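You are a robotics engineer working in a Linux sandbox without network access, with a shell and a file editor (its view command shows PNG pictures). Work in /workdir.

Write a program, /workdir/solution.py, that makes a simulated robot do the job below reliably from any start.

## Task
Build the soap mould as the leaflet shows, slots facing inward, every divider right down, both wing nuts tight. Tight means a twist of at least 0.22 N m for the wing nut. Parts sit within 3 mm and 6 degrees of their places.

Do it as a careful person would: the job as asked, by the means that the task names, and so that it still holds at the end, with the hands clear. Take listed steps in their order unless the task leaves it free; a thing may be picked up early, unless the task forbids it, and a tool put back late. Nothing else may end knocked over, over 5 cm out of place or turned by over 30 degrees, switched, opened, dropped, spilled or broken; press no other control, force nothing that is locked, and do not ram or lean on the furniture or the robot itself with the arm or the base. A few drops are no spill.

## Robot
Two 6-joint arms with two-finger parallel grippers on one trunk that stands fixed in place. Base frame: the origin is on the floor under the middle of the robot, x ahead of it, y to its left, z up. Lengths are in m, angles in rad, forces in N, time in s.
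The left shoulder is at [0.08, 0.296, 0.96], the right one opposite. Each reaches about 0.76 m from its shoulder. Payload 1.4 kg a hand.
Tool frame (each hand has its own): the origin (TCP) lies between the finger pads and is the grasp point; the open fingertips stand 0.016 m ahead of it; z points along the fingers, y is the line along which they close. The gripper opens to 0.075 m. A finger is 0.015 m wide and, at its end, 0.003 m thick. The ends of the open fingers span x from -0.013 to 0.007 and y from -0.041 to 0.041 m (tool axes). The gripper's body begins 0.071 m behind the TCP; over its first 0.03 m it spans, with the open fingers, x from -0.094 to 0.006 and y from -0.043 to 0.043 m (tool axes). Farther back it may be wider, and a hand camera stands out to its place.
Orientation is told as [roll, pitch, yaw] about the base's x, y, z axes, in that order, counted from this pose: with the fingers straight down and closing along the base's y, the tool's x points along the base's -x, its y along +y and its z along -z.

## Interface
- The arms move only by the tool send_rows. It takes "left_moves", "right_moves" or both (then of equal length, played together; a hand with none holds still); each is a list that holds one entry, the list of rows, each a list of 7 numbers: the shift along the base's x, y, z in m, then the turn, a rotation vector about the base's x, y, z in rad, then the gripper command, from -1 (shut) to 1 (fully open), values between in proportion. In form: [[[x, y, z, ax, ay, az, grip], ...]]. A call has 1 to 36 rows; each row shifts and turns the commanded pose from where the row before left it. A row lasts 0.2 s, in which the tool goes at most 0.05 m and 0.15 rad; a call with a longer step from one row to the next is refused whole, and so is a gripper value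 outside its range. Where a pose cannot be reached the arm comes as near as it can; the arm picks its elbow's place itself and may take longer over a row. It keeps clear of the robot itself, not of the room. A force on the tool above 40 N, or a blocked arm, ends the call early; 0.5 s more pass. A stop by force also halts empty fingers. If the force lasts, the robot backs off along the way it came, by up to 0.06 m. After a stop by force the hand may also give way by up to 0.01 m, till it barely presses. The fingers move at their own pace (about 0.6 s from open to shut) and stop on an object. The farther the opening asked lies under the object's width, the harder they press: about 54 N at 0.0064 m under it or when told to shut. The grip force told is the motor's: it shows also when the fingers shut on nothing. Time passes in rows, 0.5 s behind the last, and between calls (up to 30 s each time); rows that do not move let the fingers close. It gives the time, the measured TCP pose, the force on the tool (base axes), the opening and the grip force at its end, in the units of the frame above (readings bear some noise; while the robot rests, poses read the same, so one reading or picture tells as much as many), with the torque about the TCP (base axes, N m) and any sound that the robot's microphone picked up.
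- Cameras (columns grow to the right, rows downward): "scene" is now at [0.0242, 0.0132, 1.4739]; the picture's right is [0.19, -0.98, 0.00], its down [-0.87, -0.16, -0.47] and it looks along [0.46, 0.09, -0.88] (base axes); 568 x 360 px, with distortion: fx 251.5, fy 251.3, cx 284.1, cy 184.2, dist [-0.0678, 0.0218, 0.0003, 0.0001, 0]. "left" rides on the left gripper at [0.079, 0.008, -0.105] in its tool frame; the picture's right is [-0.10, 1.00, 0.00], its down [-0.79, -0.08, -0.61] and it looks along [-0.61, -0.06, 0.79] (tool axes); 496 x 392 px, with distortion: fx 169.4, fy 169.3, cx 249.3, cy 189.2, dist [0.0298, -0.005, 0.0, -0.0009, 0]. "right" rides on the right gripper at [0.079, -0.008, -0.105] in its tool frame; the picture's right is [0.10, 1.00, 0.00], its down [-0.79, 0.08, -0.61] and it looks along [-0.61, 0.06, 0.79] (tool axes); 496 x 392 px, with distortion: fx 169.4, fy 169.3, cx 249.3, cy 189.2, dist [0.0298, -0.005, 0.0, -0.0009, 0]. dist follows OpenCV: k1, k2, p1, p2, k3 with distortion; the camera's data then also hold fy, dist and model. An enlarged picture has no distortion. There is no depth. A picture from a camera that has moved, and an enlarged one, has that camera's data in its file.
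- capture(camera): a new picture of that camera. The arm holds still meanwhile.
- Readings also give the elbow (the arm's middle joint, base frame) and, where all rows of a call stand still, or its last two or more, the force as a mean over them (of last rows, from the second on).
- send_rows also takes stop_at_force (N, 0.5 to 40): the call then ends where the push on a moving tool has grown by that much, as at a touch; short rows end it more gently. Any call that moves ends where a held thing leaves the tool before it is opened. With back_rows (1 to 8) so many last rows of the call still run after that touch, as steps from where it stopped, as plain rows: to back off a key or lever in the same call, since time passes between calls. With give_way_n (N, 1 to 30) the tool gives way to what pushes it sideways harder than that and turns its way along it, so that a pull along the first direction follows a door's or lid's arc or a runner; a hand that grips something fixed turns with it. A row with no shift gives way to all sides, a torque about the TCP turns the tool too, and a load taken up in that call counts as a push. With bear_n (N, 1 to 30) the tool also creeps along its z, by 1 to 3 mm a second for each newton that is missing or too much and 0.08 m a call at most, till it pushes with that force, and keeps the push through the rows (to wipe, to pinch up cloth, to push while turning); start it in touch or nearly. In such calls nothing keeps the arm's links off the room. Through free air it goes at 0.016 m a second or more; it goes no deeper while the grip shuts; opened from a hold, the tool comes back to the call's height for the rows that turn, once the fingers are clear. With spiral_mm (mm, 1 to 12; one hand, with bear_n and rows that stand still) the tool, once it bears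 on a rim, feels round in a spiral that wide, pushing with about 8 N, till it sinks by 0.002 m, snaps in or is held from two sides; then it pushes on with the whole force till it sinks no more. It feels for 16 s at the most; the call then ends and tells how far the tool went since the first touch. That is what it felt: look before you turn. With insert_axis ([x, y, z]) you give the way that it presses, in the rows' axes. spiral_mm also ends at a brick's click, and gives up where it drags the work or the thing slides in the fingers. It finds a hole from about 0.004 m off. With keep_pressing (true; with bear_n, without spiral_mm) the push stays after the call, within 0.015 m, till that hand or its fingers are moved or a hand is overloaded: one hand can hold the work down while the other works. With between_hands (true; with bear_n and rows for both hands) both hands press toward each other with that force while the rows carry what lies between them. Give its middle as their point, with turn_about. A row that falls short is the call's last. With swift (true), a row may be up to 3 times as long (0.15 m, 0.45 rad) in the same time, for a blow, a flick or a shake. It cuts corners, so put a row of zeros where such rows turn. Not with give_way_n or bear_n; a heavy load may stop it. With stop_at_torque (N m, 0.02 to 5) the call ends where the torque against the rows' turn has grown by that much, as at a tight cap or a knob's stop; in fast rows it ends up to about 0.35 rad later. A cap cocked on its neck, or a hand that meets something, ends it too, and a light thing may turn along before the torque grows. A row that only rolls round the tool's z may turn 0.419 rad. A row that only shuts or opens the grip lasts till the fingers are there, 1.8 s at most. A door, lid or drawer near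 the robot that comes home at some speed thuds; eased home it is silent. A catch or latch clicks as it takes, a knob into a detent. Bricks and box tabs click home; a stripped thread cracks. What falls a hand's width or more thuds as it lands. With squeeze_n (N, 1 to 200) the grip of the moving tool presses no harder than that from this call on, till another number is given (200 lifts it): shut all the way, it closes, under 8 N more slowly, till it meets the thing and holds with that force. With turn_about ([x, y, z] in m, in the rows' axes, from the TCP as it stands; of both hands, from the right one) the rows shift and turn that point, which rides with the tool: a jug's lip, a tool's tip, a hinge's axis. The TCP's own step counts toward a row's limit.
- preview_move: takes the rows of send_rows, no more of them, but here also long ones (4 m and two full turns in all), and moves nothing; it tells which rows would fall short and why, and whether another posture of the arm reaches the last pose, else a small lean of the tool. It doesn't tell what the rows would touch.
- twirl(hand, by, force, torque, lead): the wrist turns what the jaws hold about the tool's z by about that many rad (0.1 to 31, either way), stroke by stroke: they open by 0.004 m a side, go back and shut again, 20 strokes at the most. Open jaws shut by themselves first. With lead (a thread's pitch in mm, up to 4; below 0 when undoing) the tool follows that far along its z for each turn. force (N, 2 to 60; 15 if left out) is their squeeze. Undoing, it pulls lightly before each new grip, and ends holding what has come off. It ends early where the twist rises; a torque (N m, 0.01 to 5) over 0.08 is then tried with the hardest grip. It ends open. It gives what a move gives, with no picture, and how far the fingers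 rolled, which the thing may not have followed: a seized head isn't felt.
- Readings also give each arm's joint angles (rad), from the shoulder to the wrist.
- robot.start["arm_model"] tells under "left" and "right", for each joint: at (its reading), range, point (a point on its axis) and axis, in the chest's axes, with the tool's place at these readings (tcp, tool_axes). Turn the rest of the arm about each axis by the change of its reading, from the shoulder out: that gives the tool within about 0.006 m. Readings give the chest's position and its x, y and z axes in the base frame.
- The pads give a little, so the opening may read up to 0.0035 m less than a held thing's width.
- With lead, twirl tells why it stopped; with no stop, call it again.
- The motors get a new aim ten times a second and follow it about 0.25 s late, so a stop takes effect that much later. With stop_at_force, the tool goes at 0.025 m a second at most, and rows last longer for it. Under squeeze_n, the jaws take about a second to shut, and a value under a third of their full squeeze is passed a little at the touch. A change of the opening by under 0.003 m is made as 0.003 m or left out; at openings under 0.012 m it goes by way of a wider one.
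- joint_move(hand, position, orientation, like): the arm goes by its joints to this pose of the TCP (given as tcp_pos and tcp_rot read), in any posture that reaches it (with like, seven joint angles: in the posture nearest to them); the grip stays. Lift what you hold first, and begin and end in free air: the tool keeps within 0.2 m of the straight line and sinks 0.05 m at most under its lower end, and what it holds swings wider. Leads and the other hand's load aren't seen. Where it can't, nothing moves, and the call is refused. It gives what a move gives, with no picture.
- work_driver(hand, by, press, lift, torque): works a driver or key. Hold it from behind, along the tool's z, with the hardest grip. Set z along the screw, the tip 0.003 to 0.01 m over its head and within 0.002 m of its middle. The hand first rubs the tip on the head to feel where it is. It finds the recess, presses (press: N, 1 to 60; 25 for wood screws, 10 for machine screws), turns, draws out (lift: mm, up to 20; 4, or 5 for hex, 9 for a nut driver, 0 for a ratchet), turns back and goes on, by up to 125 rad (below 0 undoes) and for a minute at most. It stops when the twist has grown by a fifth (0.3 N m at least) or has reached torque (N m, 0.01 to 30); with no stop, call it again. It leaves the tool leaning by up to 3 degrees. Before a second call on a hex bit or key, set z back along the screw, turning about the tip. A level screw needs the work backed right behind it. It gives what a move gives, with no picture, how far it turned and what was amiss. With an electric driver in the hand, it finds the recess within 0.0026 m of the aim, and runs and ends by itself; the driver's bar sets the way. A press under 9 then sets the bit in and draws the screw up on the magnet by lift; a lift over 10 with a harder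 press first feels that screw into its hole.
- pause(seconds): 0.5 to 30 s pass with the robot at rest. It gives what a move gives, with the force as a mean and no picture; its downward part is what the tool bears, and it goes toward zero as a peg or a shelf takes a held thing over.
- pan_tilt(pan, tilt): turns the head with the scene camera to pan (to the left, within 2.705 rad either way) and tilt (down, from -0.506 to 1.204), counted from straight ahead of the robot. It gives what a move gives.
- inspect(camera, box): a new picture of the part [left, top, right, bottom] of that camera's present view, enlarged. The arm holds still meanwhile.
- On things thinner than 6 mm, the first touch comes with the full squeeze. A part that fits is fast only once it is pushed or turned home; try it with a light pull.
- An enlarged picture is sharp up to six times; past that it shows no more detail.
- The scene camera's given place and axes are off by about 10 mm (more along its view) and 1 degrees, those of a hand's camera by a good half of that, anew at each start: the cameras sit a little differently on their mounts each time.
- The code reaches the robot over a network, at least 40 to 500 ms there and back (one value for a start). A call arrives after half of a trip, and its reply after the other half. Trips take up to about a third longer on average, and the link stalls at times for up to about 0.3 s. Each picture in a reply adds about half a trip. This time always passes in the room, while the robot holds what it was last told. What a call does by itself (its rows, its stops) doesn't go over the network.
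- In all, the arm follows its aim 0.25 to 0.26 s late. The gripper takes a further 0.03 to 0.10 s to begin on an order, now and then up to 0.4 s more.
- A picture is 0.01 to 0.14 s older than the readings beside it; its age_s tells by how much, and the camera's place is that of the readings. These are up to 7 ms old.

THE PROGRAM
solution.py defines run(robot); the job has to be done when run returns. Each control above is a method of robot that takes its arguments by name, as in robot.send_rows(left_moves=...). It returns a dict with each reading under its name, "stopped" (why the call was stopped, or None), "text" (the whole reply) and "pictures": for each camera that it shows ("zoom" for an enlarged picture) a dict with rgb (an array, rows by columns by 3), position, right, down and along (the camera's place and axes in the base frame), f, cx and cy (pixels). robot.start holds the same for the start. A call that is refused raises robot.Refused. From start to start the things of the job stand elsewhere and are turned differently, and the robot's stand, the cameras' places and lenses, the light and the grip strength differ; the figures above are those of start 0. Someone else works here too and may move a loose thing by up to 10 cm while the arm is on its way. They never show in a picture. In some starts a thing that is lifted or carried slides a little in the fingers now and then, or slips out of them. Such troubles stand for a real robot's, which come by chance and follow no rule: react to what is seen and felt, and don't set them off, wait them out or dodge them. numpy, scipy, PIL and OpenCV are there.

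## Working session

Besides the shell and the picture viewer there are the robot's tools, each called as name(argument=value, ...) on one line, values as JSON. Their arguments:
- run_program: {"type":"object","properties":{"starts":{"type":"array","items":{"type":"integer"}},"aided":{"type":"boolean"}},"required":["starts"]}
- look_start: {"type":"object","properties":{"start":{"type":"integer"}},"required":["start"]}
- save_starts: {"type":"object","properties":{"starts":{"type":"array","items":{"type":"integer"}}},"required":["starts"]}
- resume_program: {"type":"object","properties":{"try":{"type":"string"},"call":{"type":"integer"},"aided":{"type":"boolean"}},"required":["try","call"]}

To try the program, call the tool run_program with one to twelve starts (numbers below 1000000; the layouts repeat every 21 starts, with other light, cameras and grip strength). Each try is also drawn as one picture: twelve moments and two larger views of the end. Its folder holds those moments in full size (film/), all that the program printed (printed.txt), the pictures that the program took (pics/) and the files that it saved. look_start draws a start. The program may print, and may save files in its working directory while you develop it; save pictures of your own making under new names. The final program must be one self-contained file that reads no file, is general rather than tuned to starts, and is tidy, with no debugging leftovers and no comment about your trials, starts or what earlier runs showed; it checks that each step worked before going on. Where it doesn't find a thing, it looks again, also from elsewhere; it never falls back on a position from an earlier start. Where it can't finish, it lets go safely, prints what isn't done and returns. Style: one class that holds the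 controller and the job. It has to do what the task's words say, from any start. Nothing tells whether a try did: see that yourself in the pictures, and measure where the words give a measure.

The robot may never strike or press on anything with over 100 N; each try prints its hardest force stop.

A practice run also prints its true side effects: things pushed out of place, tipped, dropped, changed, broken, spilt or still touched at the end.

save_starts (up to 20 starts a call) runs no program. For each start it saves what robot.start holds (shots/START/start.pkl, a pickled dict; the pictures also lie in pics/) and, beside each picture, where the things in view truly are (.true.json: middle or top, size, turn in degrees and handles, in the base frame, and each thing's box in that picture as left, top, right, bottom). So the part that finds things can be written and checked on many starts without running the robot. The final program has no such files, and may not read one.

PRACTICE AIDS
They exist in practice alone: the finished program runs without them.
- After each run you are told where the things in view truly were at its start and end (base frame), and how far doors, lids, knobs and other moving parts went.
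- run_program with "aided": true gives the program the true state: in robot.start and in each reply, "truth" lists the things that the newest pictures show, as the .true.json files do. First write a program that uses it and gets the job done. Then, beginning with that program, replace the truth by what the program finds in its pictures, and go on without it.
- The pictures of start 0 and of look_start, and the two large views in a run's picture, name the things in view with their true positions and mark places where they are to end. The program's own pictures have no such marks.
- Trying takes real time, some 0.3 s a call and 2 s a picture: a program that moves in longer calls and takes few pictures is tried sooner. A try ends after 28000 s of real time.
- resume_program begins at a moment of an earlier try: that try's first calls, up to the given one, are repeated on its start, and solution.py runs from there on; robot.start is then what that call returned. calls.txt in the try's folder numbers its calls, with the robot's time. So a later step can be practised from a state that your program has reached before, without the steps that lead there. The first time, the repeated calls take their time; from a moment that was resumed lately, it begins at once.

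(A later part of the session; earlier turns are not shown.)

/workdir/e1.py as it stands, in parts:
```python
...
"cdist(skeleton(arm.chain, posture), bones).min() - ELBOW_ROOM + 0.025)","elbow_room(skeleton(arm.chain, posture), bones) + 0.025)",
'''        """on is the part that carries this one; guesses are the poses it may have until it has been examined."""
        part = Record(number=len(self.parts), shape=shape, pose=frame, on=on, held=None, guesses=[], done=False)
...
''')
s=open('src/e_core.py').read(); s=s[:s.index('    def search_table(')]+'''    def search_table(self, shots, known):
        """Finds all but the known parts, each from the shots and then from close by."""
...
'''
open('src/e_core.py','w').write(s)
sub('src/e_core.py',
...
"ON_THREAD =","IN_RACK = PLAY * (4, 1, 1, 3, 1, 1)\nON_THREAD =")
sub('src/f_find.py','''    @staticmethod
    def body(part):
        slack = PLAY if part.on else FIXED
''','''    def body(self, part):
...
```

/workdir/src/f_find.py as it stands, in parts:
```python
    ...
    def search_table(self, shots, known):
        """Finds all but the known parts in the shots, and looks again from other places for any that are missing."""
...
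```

```bash
cd /workdir && cat src/g_plan.py src/h_hand.py
```

```text
    # -------------------------------------------------------------- planning

    def effort(self, arm, tools):
        """How awkward it is to come down on each tool pose; infinite out of reach."""
        room = np.minimum(inverse(arm.chain, tools)[1], inverse(arm.chain, raised(tools, 0.06))[1])
        return np.where(room > 0.04, 0.15 / room.clip(0.04, 0.5) + 3 * (1 + tools[..., 2, 2]), np.inf)

    def cheapest(self, arm, tools, extra, openings, things):
        """In each column of a table of tool poses the best one that is in reach and free: its cost and its row."""
        table = self.effort(arm, tools) + extra
        costs, rows = np.full(len(openings), np.inf), np.zeros(len(openings), int)
        for column, opening in enumerate(openings):
            for row in np.argsort(table[:, column])[:4]:
                if table[row, column] < costs[column] and table[row, column] < costs.min() + 6:
                    room = self.room(self.hand(tools[row, column], opening), things, 0.015)
                    cost = table[row, column] + 6 * (1 - room / 0.015) ** 2
                    if room > 1.2 * MM and cost < costs[column]:
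                        costs[column], rows[column] = cost, row
        return costs, rows

    def spots(self, part, rests):
        """Free places on the table for a part in the given rests, and a cost for each."""
        blocked = ~self.ground | self.reserved
        for shape, frame in self.things(part):
            blocked |= footprint(apply(frame, shape.corners), 0.025 * (shape is BASE))
        space = cv2.distanceTransform((~blocked).astype(np.uint8), cv2.DIST_L2, 5) * CELL
        x, y, yaw = (a.ravel() for a in np.meshgrid(np.arange(0.24, 0.57, 0.03), np.arange(-0.54, 0.55, 0.03),
                                                    np.arange(12) * 30 * DEG))
        places = pose(np.c_[x, y, 0 * x + TABLE], turn(np.outer(yaw, UP)))
        length = part.shape.high[0]
        gaps = np.min([space[cells_of(places[:, :3, 3] + along * places[:, :3, 0])]
                       for along in np.linspace(-length, length, 11)], 0) - np.ptp(apply(rests[0], part.shape.corners)[:, 1]) / 2
        costs = 2 * norm(places[:, :2, 3] - part.pose[:2, 3], axis=1) + 30 * (0.05 - gaps).clip(0) + 3 * np.abs(x - 0.38)
        costs += 20 * (np.min([norm(places[:, :2, 3] - arm.chain.points[0, :2], axis=1) for arm in self.arms], 0) - 0.42).clip(0)
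        free = gaps > 0.02
        return np.concatenate([places[free] @ rest for rest in rests]), np.tile(costs[free], len(rests))

    def plan(self, part, goals, extra=0.0):
        """Chooses the arm and the grasp that take a part to one of the goals, or else to a handier place.

        extra is a cost for each arm, goal and grasp.
        """
        grasps = part.shape.grasps
        tools, costs = np.array([grasp.tool for grasp in grasps]), np.array([grasp.cost for grasp in grasps])
        wide, narrow = [grasp.opening for grasp in grasps], [grasp.width + RELEASE for grasp in grasps]
        things = self.things(part)
        slops = [(yaw, roll) for yaw, roll in SLOPS if not part.on or abs(yaw) <= 20 and abs(roll) <= 8]
        tips = apply(part.pose, (tools @ (0, 0, 0.01, 1))[:, :3])
        spins = [turn_of(turn(UP * yaw * DEG) @ turn(part.pose[:3, 0] * roll * DEG)) for yaw, roll in slops]
        if part.shape is NUT:  # the jaws stay level on a nut that has rolled
            slops, spins = slops[:1], [np.cross(part.pose[:3, 0], unit(part.pose[:3, 0] * (1, 1, 0)))]
        approaches = np.array([[about(tip, spin) for tip in tips] for spin in spins]) @ part.pose @ tools
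        lowest = (approaches[..., 2, :] @ np.array([(-0.0047, 0, 0.016, 1), (0.007, 0, 0.016, 1)]).T).min(-1)
        approaches[..., 2, 3] += (TABLE - lowest).clip(0, 4 * MM)
        penalty = np.array([[(abs(yaw) / 15 + abs(roll) / 8) + 2 * bool(yaw or roll)] for yaw, roll in slops])
        picks = [self.cheapest(arm, approaches, costs + penalty, wide, things) for arm in self.arms]

        def best(frames, puts):
            totals = np.array([pick[0] + put[0] for pick, put in zip(picks, puts)])
            side, column = np.unravel_index(totals.argmin(), totals.shape)
            row = picks[side][1][column]
            return Record(cost=totals.min(), arm=self.arms[side], grasp=grasps[column], index=puts[side][1][column],
                          goal=frames[puts[side][1][column]], slop=slops[row],
                          approach=inv(part.pose) @ approaches[row, column], direct=frames is goals)

        puts = [self.cheapest(arm, goals[:, None] @ tools, costs + more, narrow, things)
                for arm, more in zip(self.arms, np.broadcast_to(extra, (2, len(goals), len(grasps))))]
        plans = [best(goals, puts)]
        if plans[0].cost > 3 + np.min(extra):
            upright = part.pose[2, 2] > 0.7 or part.shape is not NUT
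            frames, detours = self.spots(part, [np.eye(4)] if upright else NUT.rests[:1])
            table = frames[:, None] @ tools
            onward = np.min([(self.effort(arm, table) + put[0]).min(1) for arm, put in zip(self.arms, puts)], 0)
            plans.append(best(frames, [self.cheapest(arm, table, (detours + onward + 2)[:, None], narrow, things)
                                       for arm in self.arms]))
        plan = min(plans, key=lambda entry: entry.cost)
        DEBUG('plan', part.shape.name, np.array([p.cost for p in plans]), plan.arm.side, 'slop', plan.slop, 'tip', plan.grasp.tool[:3, 3] * 1e3,
              'tilt', [round(np.arcsin(-(T @ plan.grasp.tool)[2, 0]) / DEG) for T in (part.pose, plan.goal)], 'to', plan.goal[:3, 3] * 1e3, round(yaw_of(plan.goal) / DEG))
        if plan.cost == np.inf:
            raise Setback(f"the {part.shape.name} is out of reach")
        return plan

    # -------------------------------------------------------------- handling

    def approach(self, arm, part, tool, opening, sink=0.0):
        """Brings the open jaws round a part, to a tool pose in its frame, looking twice on the way down."""
        arm.opening = opening
        self.travel(arm, inverse(arm.chain, raised(part.pose @ tool, 0.055))[0])
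        tip = apply(part.pose @ tool, (0, 0, 0.016))
        over = apply(part.pose, part.shape.corners)[:, 2].max() - tip[2] + 0.008
        if part.on or part.shape in (BASE, NUT):
            there = self.look(arm, part, doubt=(6 * MM, 2 * DEG))
        else:
            there = self.choose(arm, part, look_alikes(part.shape, [part.pose], [0], part.shape.slides), 0.012)
        if there:
            self.settle(arm, raised(part.pose @ tool, over), within=2 * MM)
        if not (there and self.look(arm, part, doubt=(2 * MM, 1 * DEG))):
            raise Setback(f"the {part.shape.name} is no longer in its place")
        self.settle(arm, part.pose @ tool, within=1.5 * MM, tries=2)
        if sink:
            self.slide(arm, raised(part.pose @ tool, -sink), pace=0.1, shiver=0.7)
        miss = gap(self.tool(arm), part.pose @ tool)
        DEBUG('  approach miss', dev(inv(part.pose @ tool) @ self.tool(arm)), arm.force)
        if norm(miss[:3]) > 6 * MM + sink:
            raise Setback(f"the jaws did not get round the {part.shape.name}")

    def pick(self, plan, part):
        arm, grasp = plan.arm, plan.grasp
        self.approach(arm, part, plan.approach, WIDE_OPEN if max(map(abs, plan.slop)) > 20 else grasp.opening,
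                      grasp.sink)
        self.grip(arm, 0, squeeze_n=grasp.squeeze)
        DEBUG('  width', arm.width, grasp.width)
        if abs(arm.width - grasp.width + 1 * MM) > 2.8 * MM:
            raise Setback(f"the jaws did not shut on the {part.shape.name}")
        miss = gap(np.eye(4), inv(self.tool(arm)) @ part.pose @ plan.approach) * (1, 0, 1, 0, 1, 0)
        part.held, part.on, arm.load = pose(miss[:3], turn(miss[3:])) @ inv(grasp.tool), None, part
        arm.grasped = arm.width
        self.slide(arm, raised(self.tool(arm), 0.02), raised(self.tool(arm), 0.06), pace=0.35)
        self.check_load(arm)

    def check_load(self, arm):
        """Measures how the load sits in the jaws."""
        part = arm.load
        slack = SLIPPED * ((0.35, 1, 0.35, 1, 1, 1) if part.shape is NUT else 1)
        body = Record(shape=part.shape, pose=inv(arm.mount) @ part.held, held=True, slack=slack)
        view = self.picture(arm, apply(body.pose, part.shape.at))
        covers = [(jaws(round(arm.width / MM)), inv(arm.mount))]
        result = fit([view], np.eye(4), ROUGH, [body], covers, narrowing(0.04 * view.f))
        result.view, result.covers, result.bodies, result.shift, result.fix = view, covers, [body], np.eye(4), np.eye(4); REPORT(self, arm, 'load', part, result)
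        if made_out([body]):
            part.held = arm.mount @ body.pose

    def drop_load(self, arm):
        """Notes that the load no longer moves with the hand."""
        if arm.load:
            arm.load.pose, arm.load.held, arm.load = self.tool(arm) @ arm.load.held, None, None

    def release(self, arm, opening):
        """Takes the strain off the arm and opens the jaws."""
        self.glide(arm, self.posture(arm))
        self.drop_load(arm)
        self.grip(arm, opening)

    def withdraw(self, arm, lift=0.055):
        here = self.tool(arm)
        self.slide(arm, raised(here, 0.02), pace=0.25, shiver=0.7)
        self.slide(arm, raised(here, lift), pace=0.6)

    def let_go(self, arm, lift=0.055):
        self.release(arm, min(arm.width + RELEASE, WIDE_OPEN))
        self.withdraw(arm, lift)

    def put_down(self, arm, frame):
        """Sets the load on the table."""
        part = arm.load
        self.travel(arm, inverse(arm.chain, raised(frame @ inv(part.held), 0.05))[0])
        self.check_load(arm)
        self.settle(arm, raised(frame @ inv(part.held), 0.008), within=2 * MM)
        self.slide(arm, raised(frame @ inv(part.held), -0.007), pace=0.15, shiver=0.7)
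        DEBUG('  put', dev(inv(frame) @ self.tool(arm) @ part.held), arm.force)
        arm.fix = raised(arm.fix, TABLE - apply(self.tool(arm) @ part.held, part.shape.corners)[:, 2].min())
        self.let_go(arm)
        rest = max(part.shape.rests, key=lambda entry: entry[2, :3] @ part.pose[2, :3])
        place = part.pose @ inv(rest)
        part.pose = level(*place[:2, 3], TABLE, yaw_of(place)) @ rest
        if not self.look(arm, part):
            raise Setback(f"the {part.shape.name} did not stay as it was set down")

    def lay_down(self, arm):
        """Sets the load on any free place that its grasp allows, upright if it can be."""
        part = arm.load
        for rests in ([np.eye(4)], part.shape.rests):
            frames, costs = self.spots(part, rests)
            frames = raised(frames, max(0, -apply(rests[0] @ inv(part.held), jaws(round(arm.width / MM)).corners)[:, 2].min()))
            cost, row = self.cheapest(arm, (frames @ inv(part.held))[:, None], costs[:, None], [arm.width + RELEASE], self.things())
            if cost[0] < np.inf:
                return self.put_down(arm, frames[row[0]])
        raise Setback(f"there is no place for the {part.shape.name}")

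    def fetch(self, part, goals, extra=0.0):
        """Gets a part into a hand that can take it to one of the goals. Returns the plan for that."""
        for _ in range(4):
            if self.group(part)[0].guesses:
                self.examine(self.group(part)[0])
            plan = self.plan(part, goals, extra)
            self.pick(plan, part)
            if plan.direct:
                return plan
            self.put_down(plan.arm, plan.goal)
        raise Setback(f"no grasp takes the {part.shape.name} to its place")

    def set_aside(self, part):
        """Moves a part to a free place; a nut is stood up on the way."""
        leans = [turn([angle * DEG, 0, 0]) for angle in ((-22, 22) if part.shape is NUT else (0,))]
        rests = [pose(-UP * (part.shape.corners @ lean[2]).min(), lean) for lean in leans]
        frames, costs = self.spots(part, rests)
        plan = self.fetch(part, frames, costs[:, None])
        self.put_down(plan.arm, plan.goal)

    # -------------------------------------------------------------- the base

    def choose_way(self):
        """Poses that lead the base, clear of the dividers' block, to where both arms can work all over it."""
        start, rack = self.base.pose, self.group(self.block)
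        blocked = np.any([footprint(apply(part.pose, part.shape.corners)) for part in rack], 0)
        space = cv2.distanceTransform((~blocked).astype(np.uint8), cv2.DIST_L2, 5) * CELL
        yaw = yaw_of(start) + wrap(np.pi / 2 - yaw_of(start), np.pi)
        rim, ways = BASE.at[BASE.at[:, 2] < 5 * MM], []
        loose = [apply(part.pose, part.shape.corners) for part in self.parts if part.shape in LOOSE and not part.on]
        for x, y in product(np.arange(0.35, 0.5, 0.01), np.arange(-0.06, 0.13, 0.02)):
            end = np.array([x, y, yaw])
            if not self.top[cells_of(apply(level(x, y, TABLE, yaw), 1.08 * rim))].all():
                continue
            first = np.r_[start[:2, 3], yaw_of(start)]
            for bend, via in enumerate(((first + end) / 2, (x, first[1], yaw), (first[0], y, yaw))):
                way = [level(a, b, TABLE, c) for a, b, c in np.r_[np.linspace(first, via, 12), np.linspace(via, end, 12)]]
                gaps = np.array([space[cells_of(apply(frame, rim))].min() for frame in way])
                tight = (min(0.04, gaps[0]) - gaps.min()).clip(0) + (0.04 - gaps[-1]).clip(0)
                swept = np.concatenate([apply(frame, 1.25 * rim[::8]) for frame in way])
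                inside = hull_planes(np.vstack([swept - UP, swept + UP]))[None]
                in_the_way = sum(depth_in(inside, corners).max() > 0 for corners in loose)
                ways.append((2 * x + abs(y) + 0.02 * bool(bend) + 8 * tight + 0.04 * in_the_way, way))
        if not ways:
            raise Setback("there is no room to work on the base")
        return min(ways, key=lambda entry: entry[0])[1]

    def drag(self, stud, shift):
        """Pulls the base along the table by one of its studs."""
        grasps = [grasp for grasp in BASE.grasps if grasp.tool[0, 3] * stud[0] > 0]
        tools = self.base.pose @ np.array([grasp.tool for grasp in grasps])
        options = []
        for arm, share in product(self.arms, (1, 0.6)):
            extra = self.effort(arm, pose(share * shift) @ tools) + [grasp.cost for grasp in grasps] + 8 * (1 - share)
            costs = self.cheapest(arm, tools[None], extra, [grasps[0].opening] * len(grasps), self.things())[0]
            options.append((costs.min(), arm, grasps[costs.argmin()], share))
        cost, arm, grasp, share = min(options, key=lambda entry: entry[0])
        if cost == np.inf:
            raise Setback("the base is out of reach")
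        self.approach(arm, self.base, grasp.tool, grasp.opening)
        self.grip(arm, 0, squeeze_n=200)
        if arm.width < 4 * MM:
            raise Setback("the jaws did not shut on the stud")
        start, before = self.tool(arm), self.base.pose
        self.slide(arm, moved(start, share * shift + 0.01 * unit(shift)), pace=0.25)
        done = (self.tool(arm) - start)[:3, 3] * (1, 1, 0)
        DEBUG('  dragged', arm.side, shift * 1e3, done * 1e3, arm.force)
        self.let_go(arm, 0.075)
        lever = 1.8 * before[:3, :3] @ stud
        spin = np.arctan2(np.cross(lever, done)[2], lever @ (lever + done))
        self.base.pose = about(apply(before, stud), UP * spin, done) @ before
        if not self.look(arm, self.base, doubt=(15 * MM, 6 * DEG)):
            raise Setback("the base is not where it was pulled to")
        DEBUG('  spin', spin / DEG, wrap(yaw_of(self.base.pose) - yaw_of(before)) / DEG)

    def bring_base(self):
        """Clears the way and draws the base within good reach."""
        way = self.choose_way()
        self.reserved = np.any([footprint(apply(frame, BASE.corners), 0.025) for frame in way], 0)
        for part in self.parts:
            if part.shape in LOOSE and not part.on and (self.reserved & footprint(apply(part.pose, part.shape.corners))).any():
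                self.set_aside(part)
        studs = np.array([seat[:3, 3] for seat in NUT.seats])
        track = np.array([apply(frame, studs) for frame in way])
        for _ in range(30):
            shifts = track - apply(self.base.pose, studs)
            lengths = norm(shifts, axis=2).max(1)
            DEBUG('base', self.base.pose[:2, 3] * 1e3, yaw_of(self.base.pose) / DEG, 'left', lengths[-1])
            if lengths[-1] < 0.015:
                self.reserved, self.base.done, self.workplace = False, True, self.base.pose
                return
            ahead = shifts[np.flatnonzero(lengths <= max(0.075, lengths.min() + 0.02))[-1]]
            pull = norm(ahead, axis=1) + 0.3 * (ahead * unit(studs * (1, 0, 0) @ self.base.pose[:3, :3].T)).sum(1)
            self.drag(studs[pull.argmax()], ahead[pull.argmax()])
        raise Setback("the base would not come nearer")

    # -------------------------------------------------------------- fitting the parts

    def watch(self, arm, part, frame, tools):
        """Brings an arm's camera to where it sees best how high a part is. The other hand keeps to the tool poses."""
        other, point = self.other(arm), apply(frame, part.shape.middle + UP * part.shape.drop / 2)
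        hands = [self.hand(tool, other.width, other.load) for tool in tools]
        bones = np.vstack([skeleton(other.chain, self.solve(other, tool)[0]) for tool in tools])
        arm.fix, arm.opening, options = np.eye(4), WIDE_OPEN, []
        postures = self.vantages(arm, point, 0.26)
        along, across, up = (((forward(arm.chain, postures) @ arm.mount)[:, :3, 3] - point) @ frame[:3, :3]).T ** 2
        across += along * (1 if part.shape is NUT else 0.05)
        for posture in postures[np.argsort(-across / (across + up) / np.sqrt(along + across + up))]:
            tool = forward(arm.chain, posture)
            hand = self.hand(tool, WIDE_OPEN)
            if (all(norm(posture - option[1]) > 0.3 for option in options)
                    and cdist(skeleton(arm.chain, posture), bones).min() > ELBOW_ROOM
                    and self.room(hand, sum(hands, []), 0.05) >= 0.05 and self.room(hand, self.things()) >= 0.03):
                back = inv(tool @ arm.mount)
                scene = [(shape, back @ place) for shape, place in self.things() + hands[0] + hand[:1]]
                rises = edges_in_sight(part.shape, back @ frame, scene)[1][:, 2]
                options.append((np.square(rises).sum() / norm(apply(back, point)), posture))
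                if len(options) == 15:
                    break
        if options:
            self.travel(arm, max(options, key=lambda option: option[0])[1], alone=False)
        DEBUG('  watch', np.array([round(o[0]) for o in options]), self.camera(arm)[:3, 3])

    def side_view(self, arm, part):
        """Measures with an arm's camera how high and how level a part is over the base. Returns its pose, if seen."""
        other, camera = self.other(arm), self.camera(arm)
        frame = self.tool(other) @ part.held if other.load else part.pose
        bodies = [self.body(each) for each in self.group(self.base) if each is not part]
        bodies.append(Record(shape=part.shape, pose=frame, held=False, slack=SINKING))
        hands = self.hand(self.tool(other), other.width) + self.hand(self.tool(arm), arm.width)[:1]
        covers = [(shape, inv(camera) @ place) for shape, place in hands + [self.floor]]
        points = apply(self.base.pose, BASE.at)
        points = points[norm((points - frame[:3, 3])[:, :2], axis=1) < 0.04 + 2 * part.shape.high[0]]
        view = self.picture(arm, apply(inv(camera), np.vstack([points, apply(frame, part.shape.corners)])), 9)
        result = fit([view], camera, 3 * STEADY, bodies, covers, narrowing(0.03 * view.f))
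        result.view, result.covers, result.bodies, result.shift, result.fix = view, covers, bodies, np.eye(4), np.eye(4); REPORT(self, arm, 'side', part, result); DEBUG('   change', dev(inv(frame) @ bodies[-1].pose))
        if not made_out(bodies[:-1]) or bodies[-1].support < 20:
            return None
        arm.fix = result.camera @ inv(camera) @ arm.fix
        if other.load:
            part.held = inv(self.tool(other)) @ bodies[-1].pose
        return bodies[-1].pose

    def over_seat(self, arm, seat, height, aside=(0, 0)):
        """The tool's pose that has the load at a height over its seat."""
        return self.base.pose @ seat @ pose((*aside, height)) @ inv(arm.load.held)

    def sight_seat(self, arm, seat, doubt):
        """Measures the load and its seat through the holding hand's camera, the end under the camera closely."""
        part = arm.load
        points = np.vstack([apply(frame, part.shape.at) for frame in (self.base.pose @ seat, self.tool(arm) @ part.held)])
        _, down, along = apply(inv(self.camera(arm)), points).T
        nearest = points[down / along < (down / along).min() + 0.25]
        spots = [points, nearest] if doubt[0] < 3 * MM else [np.vstack([points, apply(self.base.pose, BASE.corners)])]
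        if not self.look(arm, self.base, *spots, doubt=doubt):
            raise Setback("the base is no longer in its place")

    def height_over(self, arm, part, seat):
        """How far the part's higher end is from being right down, as an arm's camera sees it or the other arm feels it."""
        frame, other = self.side_view(arm, part), self.other(arm)
        if frame is None and not other.load:
            return np.inf
        frame = inv(self.base.pose @ seat) @ (self.tool(other) @ part.held if other.load else frame)
        DEBUG('  at', dev(frame), other.force)
        return frame[2, 3] + abs(frame[2, 0]) * part.shape.high[0]

    def line_up(self, arm, seat):
        """Brings the load over its seat, which is a pose in the base's frame."""
        self.travel(arm, inverse(arm.chain, self.over_seat(arm, seat, max(arm.load.shape.drop + 0.025, 0.05)))[0])
        self.check_load(arm)
        self.sight_seat(arm, seat, (6 * MM, 2 * DEG))

    def feel_in(self, arm, seat, rim, radius):
        """Sets the load lightly on a rim at a height over its seat, and circles there so that it drops in."""
        self.settle(arm, self.over_seat(arm, seat, rim + 0.005))
        self.sight_seat(arm, seat, (2 * MM, 0.7 * DEG))
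        self.settle(arm, self.over_seat(arm, seat, rim + 0.0015), within=0.9 * MM)
        DEBUG('  from', dev(inv(self.base.pose @ seat) @ self.tool(arm) @ arm.load.held))
        circling = [self.over_seat(arm, seat, rim - 0.004, radius * np.sin(k * np.pi / 24) * np.array([np.cos(k), np.sin(k)]))
                    for k in range(24 if radius else 1)]
        self.slide(arm, *circling, self.over_seat(arm, seat, rim - 0.009), pace=0.05, shiver=1)

    def lower(self, arm, seat, depth, more_tools=()):
        """Lowers the load into its seat, watched by the other hand, until it is less than a depth over it."""
        part, rim, other = arm.load, arm.load.shape.drop, self.other(arm)
        self.line_up(arm, seat)
        tools = [self.over_seat(arm, seat, height) for height in (0, 0.04, 0.09)]
        self.watch(other, part, self.base.pose @ seat, [*tools, *more_tools])
        self.side_view(other, part)
        for radius in FEELING:
            self.feel_in(arm, seat, rim, radius)
            height = self.height_over(other, part, seat)
            if height < rim - 2.2 * MM:
                self.slide(arm, self.over_seat(arm, seat, depth - 0.011), pace=0.12, shiver=1, stop_at_force=15)
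                height = self.height_over(other, part, seat)
            if height < depth:
                return
            rim = min(height, part.shape.drop)
        raise Setback(f"the {part.shape.name} would not go in")

    def insert(self, arm, seat):
        """Puts the load into its seat, lets go, and makes sure that it is right down."""
        part, other = arm.load, self.other(arm)
        self.lower(arm, seat, 3.3 * MM)
        self.let_go(arm)
        part.pose, part.on = self.base.pose @ seat, self.base
        if self.height_over(other, part, seat) > 1.8 * MM:
            self.rest(other)
            self.watch(arm, part, part.pose, [self.tool(other)])
            if (height := self.height_over(arm, part, seat)) > 2 * MM:
                part.pose = raised(part.pose, min(height, 0.005))
                raise Setback(f"the {part.shape.name} did not stay right down")

    def free_seats(self, part):
        placed = [inv(self.base.pose) @ other.pose for other in self.group(self.base)
                  if other.shape is part.shape and other is not part]
        return [seat for seat in part.shape.seats if all(norm((seat - frame)[:2, 3]) > 0.025 for frame in placed)]

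    def fit_in(self, part):
        """Puts a part into one of the free seats."""
        seats = self.free_seats(part)
        if part.shape not in (SIDE, END):
            seats += [seat @ level(0, 0, 0, np.pi) for seat in seats]
        plan = self.fetch(part, self.base.pose @ np.array(seats))
        self.insert(plan.arm, seats[plan.index])
        part.done = True
```

```bash
cd /workdir && cat src/i_nut.py src/j_job.py src/z_run.py
```

```text
    # -------------------------------------------------------------- the wing nuts

    def turning(self, seat, height, yaws, tool=TURNING[0].tool):
        """The tool's poses on a nut at a height over its seat, for each of some yaws."""
        return self.base.pose @ seat @ pose(UP * height, turn(np.outer(yaws, UP))) @ tool

    def stands(self, seats):
        """For each arm and nut's seat: the effort of a stroke, the arm, and the seat turned to face that arm."""
        for arm, seat in product(self.arms, seats):
            x, y, _ = seat[:3, 3] - apply(inv(self.base.pose), arm.chain.points[0])
            facing = level(*seat[:3, 3], np.arctan2(y, x))
            yield self.effort(arm, self.turning(facing, 0, STROKE)).max(), arm, facing

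    def nut_state(self, arm, part, seat):
        """A nut's height over its seat and its yaw there."""
        frame = inv(self.base.pose @ seat) @ (self.tool(arm) @ part.held if arm.load else part.pose)
        return frame[2, 3], yaw_of(frame)

    def start_nut(self, part):
        """Stands a nut up and slips it on a free stud. It stays in the jaws if they have it by its boss."""
        for _ in range(5):
            if part.guesses:
                self.examine(part)
            if part.pose[2, 2] > 0.7:
                break
            self.set_aside(part)
        else:
            raise Setback("the wing nut would not stand up")
        goals = list(product(self.stands(self.free_seats(part)), range(0, 360, 30)))
        extra = np.full((2, len(goals), len(NUT.grasps)), BY_THE_WINGS)
        extra[..., -len(TURNING):] = np.inf
        for k, ((effort, arm, _), yaw) in enumerate(goals):
            extra[self.arms.index(arm), k, -len(TURNING):] = np.inf if yaw % 180 else effort
        seats = np.array([stand[2] @ level(0, 0, 0, yaw * DEG) for stand, yaw in goals])
        plan = self.fetch(part, self.base.pose @ seats, extra)
        arm, seat = plan.arm, goals[plan.index][0][2]
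        if plan.grasp.width == TURNING[0].width:
            part.held = part.held @ level(0, 0, 0, np.pi * (part.held[0, 0] > 0))
            self.lower(arm, seat @ level(0, 0, 0, STROKE[0]), STARTED, self.turning(seat, 0.01, STROKE[::3]))
            part.pose, part.on = self.tool(arm) @ part.held, self.base
        else:
            self.lower(arm, seats[plan.index], STARTED)
            part.on, frame = self.base, level(0, 0, *self.nut_state(arm, part, seat))
            self.let_go(arm)
            part.pose = self.base.pose @ seat @ frame

    def take_nut(self, arm, part, seat):
        """Turns the open jaws back round a nut on its stud and shuts them on it."""
        def state():
            height, yaw = self.nut_state(arm, part, seat)
            return max(height, 2 * MM), wrap(yaw - 15 * DEG, np.pi) + 15 * DEG

        now = yaw_of(inv(self.base.pose @ seat) @ self.tool(arm) @ inv(TURNING[0].tool))
        height, yaw = state()
        self.slide(arm, *self.turning(seat, height + 0.007, np.linspace(now, yaw, 9)))
        for spin in (0, 12, -24, 36, -48):
            part.pose = part.pose @ level(0, 0, 0, spin * DEG)
            if self.look(arm, part, apply(part.pose, box(*[-0.02, 0.02] * 3)), doubt=(2.5 * MM, 1 * DEG)):
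                break
        else:
            raise Setback("the wing nut is not on its stud")
        height, yaw = state()
        self.settle(arm, self.turning(seat, height, [yaw])[0])
        self.grip(arm, 0, squeeze_n=200)
        DEBUG('  nut', round(height * 1e3, 2), round(yaw / DEG), 'width', arm.width)
        if abs(arm.width - TURNING[0].width + 1 * MM) > 2.5 * MM:
            raise Setback("the jaws did not shut on the wing nut")
        part.held, arm.load = inv(self.tool(arm)) @ self.base.pose @ seat @ level(0, 0, height, yaw), part
        arm.grasped = arm.width

    def twist(self, arm):
        """The mean torque against a clockwise turn, with the hand at rest."""
        readings = []
        for _ in range(3):
            self.send(arm, [arm.aim] * 2)
            readings.append(arm.torque[2])
        return np.mean(readings)

    def stroke(self, arm, seat, idle):
        """Turns the held nut by up to half a turn. Says whether it is tight; idle collects the free torques."""
        part = arm.load
        height, yaw = self.nut_state(arm, part, seat)
        way = self.turning(seat, height - 0.003, np.linspace(yaw, STROKE[-1], 13)[1:], inv(part.held))
        if not self.slide(arm, *way, pace=0.7 if height > 3.5 * MM else 0.25, stop_at_torque=0.15):
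            idle.append(arm.torque[2])
            return False
        friction, start = np.clip(np.median(idle), 0.04, 0.15), self.base.pose
        for step in np.arange(self.nut_state(arm, part, seat)[1], STROKE[-1], -8 * DEG):
            self.slide(arm, *self.turning(seat, height, [step - 8 * DEG], inv(part.held)), pace=0.2)
            twist = self.twist(arm) - friction
            DEBUG('  twist', round(step / DEG), round(twist, 3), 'friction', friction, 'lag', ((arm.aim - arm.angles) / DEG).round(1)[5])
            if twist > TIGHT + 0.02:
                self.look(arm, self.base, doubt=(4 * MM, 4 * DEG))
                spun = abs(wrap(yaw_of(self.base.pose) - yaw_of(start))) > 4 * DEG
                if twist > TIGHT + 0.12 or spun:
                    return True
        return False

    def fasten(self, part):
        """Screws a nut down in strokes of half a turn until it is tight."""
        if not part.on:
            self.start_nut(part)
        seat = min(NUT.seats, key=lambda each: norm((self.base.pose @ each - part.pose)[:3, 3]))
        _, arm, seat = min(self.stands([seat]), key=lambda stand: (not stand[1].load, stand[0]))
        if not arm.load:
            arm.opening = NUT_OPEN
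            self.travel(arm, inverse(arm.chain, self.turning(seat, 0.06, [0])[0])[0])
            self.look(arm, self.base, doubt=(6 * MM, 2 * DEG))
            self.watch(self.other(arm), part, part.pose, [*self.turning(seat, 0.01, STROKE[::3]), self.tool(arm)])
        idle = [0.08]
        for _ in range(24):
            if not arm.load:
                self.take_nut(arm, part, seat)
            tight = self.stroke(arm, seat, idle)
            part.done = self.height_over(self.other(arm), part, seat) < 4.5 * MM and tight
            frame = level(0, 0, *self.nut_state(arm, part, seat))
            self.release(arm, NUT_OPEN)
            part.pose = self.base.pose @ seat @ frame
            if part.done:
                return self.withdraw(arm)
        raise Setback("the wing nut would not go tight")

    # -------------------------------------------------------------- the whole job

    def free_hands(self):
        """Empties both hands and folds the arms. A part that is still well held is set down first."""
        for arm in self.arms:
            if arm.load and (arm.load.on or arm.width < arm.grasped - 2 * MM):
                self.drop_load(arm)
            if self.tool(arm)[2, 3] < TABLE + 0.12:
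                if not arm.load:
                    self.release(arm, min(arm.width + RELEASE, WIDE_OPEN))
                self.withdraw(arm)
        for arm in self.arms:
            if arm.load:
                self.lay_down(arm)
        for arm in self.arms:
            self.rest(arm)

    def recover(self):
        """Finds out anew where everything is."""
        self.free_hands()
        self.search_table(self.survey(), self.parts[:1])
        self.examine(self.base)
        if self.base.done and not any(part.shape is BAR for part in self.group(self.base)):
            self.base.done = norm(apply(self.base.pose, BASE.corners) - apply(self.workplace, BASE.corners), axis=1).max() < 0.04

    def work(self):
        """Goes through the leaflet's steps from wherever the job stands."""
        if self.parts:
            self.recover()
        else:
            self.take_stock()
        SAVE(self, 'stock')
        if not self.base.done:
            self.bring_base()
            SAVE(self, 'base')
        for shape in LOOSE:
            while left := [part for part in self.parts if part.shape is shape and not part.done]:
                part = min(left, key=lambda each: (each.on is not self.base, each.pose[0, 3]))
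                (self.fasten if shape is NUT else self.fit_in)(part)
                SAVE(self, shape.name)

    def build(self):
        for _ in range(SETBACKS):
            try:
                self.work()
                break
            except (Setback, self.robot.Refused) as trouble:
                print(f"Setback: {trouble}.")
                TROUBLE(self)
        for _ in range(3):
            with suppress(Setback, self.robot.Refused):
                self.free_hands()
                break
        left = [part.shape.name for part in self.parts if part.shape in LOOSE and not part.done]
        print("Not done: " + ", ".join(left) + "." if left else "The mould is built." if self.parts else "Nothing is done.")


def run(robot):
    MouldBuilder(robot).build()
```

```bash
cd /workdir && python3 - <<'EOF'
s=open('e1.py').read()
a=s.index("'''        \"\"\"on is the part that carries this one")
s=s[:a].rstrip().rstrip(',')+")\nsub('src/f_find.py',\n"+s[a:]
s=s.replace("s=open('src/e_core.py').read(); s=s[:s.index('    def search_table(')]+'''","s=open('src/f_find.py').read(); tail=s[s.index('    @staticmethod\\n    def body'):]; s=s[:s.index('    def search_table(')]+'''")
s=s.replace("open('src/e_core.py','w').write(s)","open('src/f_find.py','w').write(s+'\\n'+tail)")
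open('e1.py','w').write(s)
EOF
python3 e1.py && cat src/c_vision.py && grep -n "def " src/f_find.py
```

```text
# ------------------------------------------------------------------ pictures

def table_colour(image, guess):
    """The colour of the green table top in a picture; a little of it tells only its brightness."""
    r, g, b = np.moveaxis(image / guess, 2, 0)
    table = (r < 1.11 * g) & (b < 1.13 * g) & (g > 0.35)
    if table.mean() > 0.25:
        return np.median(image[table], 0)
    return guess * np.median(g[table]) if table.mean() > 0.05 else guess


def classify(image, table):
    """Flags for each pixel the colours it may have. The table's colour sets the white balance."""
    r, g, b = np.moveaxis((cv2.GaussianBlur(image, (0, 0), 0.6) + 2) / (table + 2) * (0.78, 1, 0.795), 2, 0)
    bright = np.maximum(np.maximum(r, g), b)
    rich = 1 - np.minimum(np.minimum(r, g), b) / bright
    hue = np.arctan2(g - b, r - g) / DEG
    glaring = (image[..., :2].min(2) > 228) & (image[..., 2] < 232)
    green = (hue > 112) & (rich > 0.14) & ~glaring
    grey = (rich < 0.27) & (bright < 0.7) & ~(green & (hue > 122))
    flags = {GREEN: green,
             GREY: cv2.morphologyEx(grey.astype(np.uint8), cv2.MORPH_OPEN, np.ones((5, 5))),
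             WHITE: (rich < 0.17) & (bright > 0.7) & ~green | (image.min(2) > 213),
             PALE: (rich < 0.33) & (bright > 0.7) & ~green,
             LIGHT: (hue > 47) & (hue < 90) & (rich > 0.2) & (rich < 0.64) & (bright > 0.5) | glaring & (rich > 0.15),
             DARK: (hue > 10) & (hue < 49) & (rich > 0.17),
             GOLD: (hue > 47) & (hue < 105) & (rich > 0.57),
             PURPLE: (hue > -100) & (hue < -5) & (rich > 0.12)}
    return sum(mask.astype(np.uint8) * np.uint8(colour) for colour, mask in flags.items())


def make_view(picture, table):
    """An undistorted and labelled picture with its pinhole data; table is a guess at the table's colour."""
    rgb, f, centre = picture["rgb"], picture["f"], np.array([picture["cx"], picture["cy"]], float)
    if "dist" in picture:
        lens = np.array([[f, 0, centre[0]], [0, picture["fy"], centre[1]], [0, 0, 1]])
        ideal = np.array([[f, 0, centre[0]], [0, f, centre[1]], [0, 0, 1]])
        maps = cv2.initUndistortRectifyMap(lens, np.array(picture["dist"], float), None, ideal,
                                           rgb.shape[1::-1], cv2.CV_32FC1)
        rgb = cv2.remap(rgb, *maps, cv2.INTER_LINEAR, borderMode=cv2.BORDER_REPLICATE)
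    image = cv2.GaussianBlur(rgb.astype(np.float32), (0, 0), 0.7)
    axes = Rotation.from_matrix(np.array([picture[k] for k in ("right", "down", "along")]).T).as_matrix()
    table = table_colour(image, table)
    return Record(image=image, table=table, labels=classify(image, table), f=f, centre=centre,
                  size=np.array(rgb.shape[1::-1]), stated=pose(picture["position"], axes))


def project(view, points):
    return view.f * points[..., :2] / points[..., 2:].clip(1e-4) + view.centre


def read_pixels(image, pixels):
    """Interpolated values of a picture at any array of pixel places."""
    flat = pixels.astype(np.float32).reshape(len(pixels), -1, 2)
    mode = cv2.INTER_NEAREST if image.dtype == np.uint8 else cv2.INTER_LINEAR
    values = cv2.remap(image, flat[..., 0], flat[..., 1], mode, borderMode=cv2.BORDER_REPLICATE)
    return values.reshape(pixels.shape[:-1] + image.shape[2:])


def edges_in_sight(shape, frame, scene):
    """The edge points of a shape that the camera sees, and which of them border on another colour.

    frame is the shape's pose and scene a list of (shape, pose), all in the camera's frame.
    """
    eye = inv(frame)[:3, 3]
    sight = unit(eye - shape.at)
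    one, two = (shape.one * sight).sum(1), (shape.two * sight).sum(1)
    rim = (one * two < 0) & shape.convex
    seen = np.where(shape.round, rim, (np.maximum(one, two) > 0.02) | ~shape.convex)
    index = np.flatnonzero(seen & (np.abs((shape.along * sight).sum(1)) < 0.97))
    points = apply(frame, shape.at[index] + 0.15 * MM * shape.out[index])
    across = unit(np.cross(shape.along[index], sight[index]))
    across *= np.where((across * shape.out[index]).sum(1) < 0, -1, 1)[:, None]
    beyond = 3 * apply(frame, shape.at[index] + 1.0 * MM * across)
    hidden, outline = np.zeros(len(index), bool), rim[index] & ~shape.metal[index]
    for other, place in scene:
        back = inv(place)
        hidden |= crossed(other, apply(back, points), back[:3, 3])
        if other.colour == shape.colour:
            outline[outline] = ~crossed(other, apply(back, beyond[outline]), back[:3, 3])
    return index[~hidden], across[~hidden], outline[~hidden]


def search_edges(view, shape, frame, sight, reach, inner_too):
    """Looks across each edge point, up to reach pixels each way, for steps of the right colours."""
    index, across, outline = sight
    points = apply(frame, shape.at[index])
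    pixels = project(view, points)
    ok = (points[:, 2] > 0.02) & (pixels > 4).all(1) & (pixels < view.size - 5).all(1) & (outline | inner_too)
    if not ok.any():
        return None
    index, across, outline, points, pixels = index[ok], across[ok], outline[ok], points[ok], pixels[ok]
    along = unit(project(view, points + 0.1 * MM * shape.along[index] @ frame[:3, :3].T) - pixels)
    normal = along[:, ::-1] * (-1, 1)
    outward = project(view, points + 0.1 * MM * across @ frame[:3, :3].T) - pixels
    normal *= np.sign((normal * outward).sum(1))[:, None]
    steps = np.arange(-reach - 3, reach + 4)
    line = pixels[:, None] + steps[:, None] * normal[:, None]
    profile = sum(read_pixels(view.image, line + k * along[:, None]) for k in (-1.5, 0, 1.5)) / 3
    shade = profile.mean(2, keepdims=True)
    profile += (profile - shade) * 200 / (shade + 20)
    labels = read_pixels(view.labels, line)
    slope = norm(profile[:, 2:] - profile[:, :-2], axis=2)
    before, here, after = slope[:, 1:-3], slope[:, 2:-2], slope[:, 3:-1]
    own = labels & (shape.colour | ALSO_LOOKS.get(shape.colour, 0)) > 0
    grey = (labels & GREY > 0) & ~own
    inner, outer = own[:, :-6] | own[:, 1:-5], labels[:, 6:] & shape.colour > 0
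    covered = grey[:, :-6] | grey[:, 6:]
    right = np.where(outline[:, None], inner & ~outer, inner | outer) & ~covered | shape.metal[index, None]
    weight = np.where((here > before) & (here >= after) & (here > 6) & right, (here / 30).clip(0, 1), 0)
    fine = (0.5 * (before - after) / (before - 2 * here + after).clip(None, -1e-6)).clip(-0.5, 0.5)
    return Record(view=view, index=index, normal=normal, weight=weight, counts=outline & ~covered[:, reach],
                  found=steps[3:-3] + fine + (pixels * normal).sum(1)[:, None])


def narrowing(pixels):
    """Search reaches that close in from an error of so many pixels."""
    return [round(reach) for reach in min(pixels, 50) * 0.62 ** np.arange(6) if reach > 4.5] + [4, 3, 2, 2]


def close_in(views, camera, doubt, bodies, covers, reaches, close):
    """Moves the camera and the bodies until their edges lie on those of the pictures.

    doubt is the covariance of the camera's pose. A body has a shape, a pose, and a slack for each shift and
    turn in its own axes; a held one is posed in the camera's frame, as are the covers, which only hide things.
    Only outlines are sought until the reach is down to close.
    Each body is given its match (the share of its outline found), its support (the points found) and a score.
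    """
    start, rest = camera, [body.pose for body in bodies]
    prior = np.diag(np.concatenate([np.zeros(6)] + [1 / np.square(body.slack) for body in bodies]))
    prior[:6, :6] = inv(doubt)

    def frame_of(body):
        return body.pose if body.held else inv(camera) @ body.pose

    for reach in reaches:
        scene = [(body.shape, frame_of(body)) for body in bodies]
        searches = []
        for k, (shape, frame) in enumerate(scene):
            sight = edges_in_sight(shape, frame, scene + list(covers))
            searches += [(k, s) for view in views if (s := search_edges(view, shape, frame, sight, reach, reach <= close))]
        for _ in range(3):
            drift = np.concatenate([gap(start, camera)] +
                                   [gap(np.eye(4), inv(r) @ body.pose) for r, body in zip(rest, bodies)])
            matrix, pull = prior.copy(), -prior @ drift
            tally = np.zeros((len(bodies), 5))
            for k, s in searches:
                body, frame, rows = bodies[k], frame_of(bodies[k]), np.arange(len(s.index))
                local = body.shape.at[s.index]
                points = apply(frame, local)
                scale = s.view.f / points[:, 2].clip(0.01)
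                noise = np.hypot(max(0.7, reach / 2.5), 0.15 * MM * scale)
                misses = s.found - (project(s.view, points) * s.normal).sum(1)[:, None]
                weights = s.weight * np.exp(-0.5 * (misses / noise[:, None]) ** 2)
                best = weights.argmax(1)
                s.miss, s.trust = misses[rows, best], weights[rows, best]
                good = (s.weight[rows, best] > 0) & (np.abs(s.miss) < 1.5 * noise)
                tally[k] += (good & s.counts).sum(), s.counts.sum(), good.sum(), len(good), (s.trust - 0.3).sum()
                push = np.c_[s.normal, -(s.normal * points[:, :2]).sum(1) * scale / s.view.f] * scale[:, None]
                outer, inner = push @ camera[:3, :3].T, push @ frame[:3, :3]
                s.slopes = np.c_[-outer, -np.cross(points @ camera[:3, :3].T, outer), inner, np.cross(local, inner)]
                s.slopes[:, :6] *= not body.held
                slots = np.r_[0:6, 6 + 6 * k:12 + 6 * k]
                weighted = s.slopes.T * (s.trust / (2 * noise) ** 2)
                matrix[np.ix_(slots, slots)] += weighted @ s.slopes
                pull[slots] += weighted @ s.miss
            step = np.linalg.solve(matrix, pull).reshape(-1, 6)
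            camera = moved(camera, step[0, :3], step[0, 3:])
            for body, change in zip(bodies, step[1:]):
                body.pose = body.pose @ pose(change[:3], turn(change[3:]))
    for body, (found, *counts) in zip(bodies, tally):
        body.outline, body.support, body.edges, body.score = counts
        body.match = found / max(body.outline, 1)
    return Record(camera=camera, bodies=bodies, tally=tally.sum(0), searches=searches)


def fit(views, camera, doubt, bodies, covers=(), reaches=(12, 8, 6, 4, 3, 2, 2)):
    """Closes in by the outlines and, if that leaves many edges out, by all edges. The better result counts."""
    results = []
    for close in (4, np.inf):
        results.append(close_in(views, camera, doubt, [Record(**vars(body)) for body in bodies], covers, reaches, close))
        if results[0].tally[2] > 0.85 * results[0].tally[3]:
            break
    best = max(results, key=lambda result: result.tally[4])
    for body, fitted in zip(bodies, best.bodies):
        vars(body).update(vars(fitted))
    return best


def made_out(bodies):
    """Whether some fitted bodies, taken together, are really in the pictures."""
    support, edges = np.sum([(body.support, body.edges) for body in bodies], 0)
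    outlined = sum((body.match - (0.35 if body.shape.colour == GOLD else 0.55)) * body.outline for body in bodies) > 0
    return support >= 25 and (outlined or support > 0.58 * edges)


def silhouette(view, shape, frame, shrink=1):
    """Mask of the pixels that a shape covers, in the picture reduced by a factor."""
    mask = np.zeros(-(-view.size[::-1] // shrink), np.uint8)
    for corners in shape.solids:
        points = apply(frame, corners)
        if points[:, 2].min() > 0.01:
            pixels = (project(view, points) / shrink).clip(-5000, 5000)
            cv2.fillConvexPoly(mask, cv2.convexHull((8 * pixels).round().astype(np.int32)), 1, shift=3)
    return mask
2:    def add_part(self, shape, frame=np.eye(4), on=None):
11:    def group(self, part):
16:    def take_stock(self):
35:    def search_table(self, shots, known):
43:    def in_haunt(self, part):
52:    def track_down(self, part, shots, known):
71:    def body(self, part):
77:    def match(self, arm, views, group, doubt, reaches):
94:    def accept(self, arm, group, result):
102:    def look(self, arm, part, *spots, doubt=(4 * MM, 1.5 * DEG)):
120:    def nearer_arm(self, part):
125:    def go_and_see(self, part, aside):
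139:    def choose(self, arm, part, guesses, margin):
161:    def examine(self, part):
182:    def make_sure(self, part):
```

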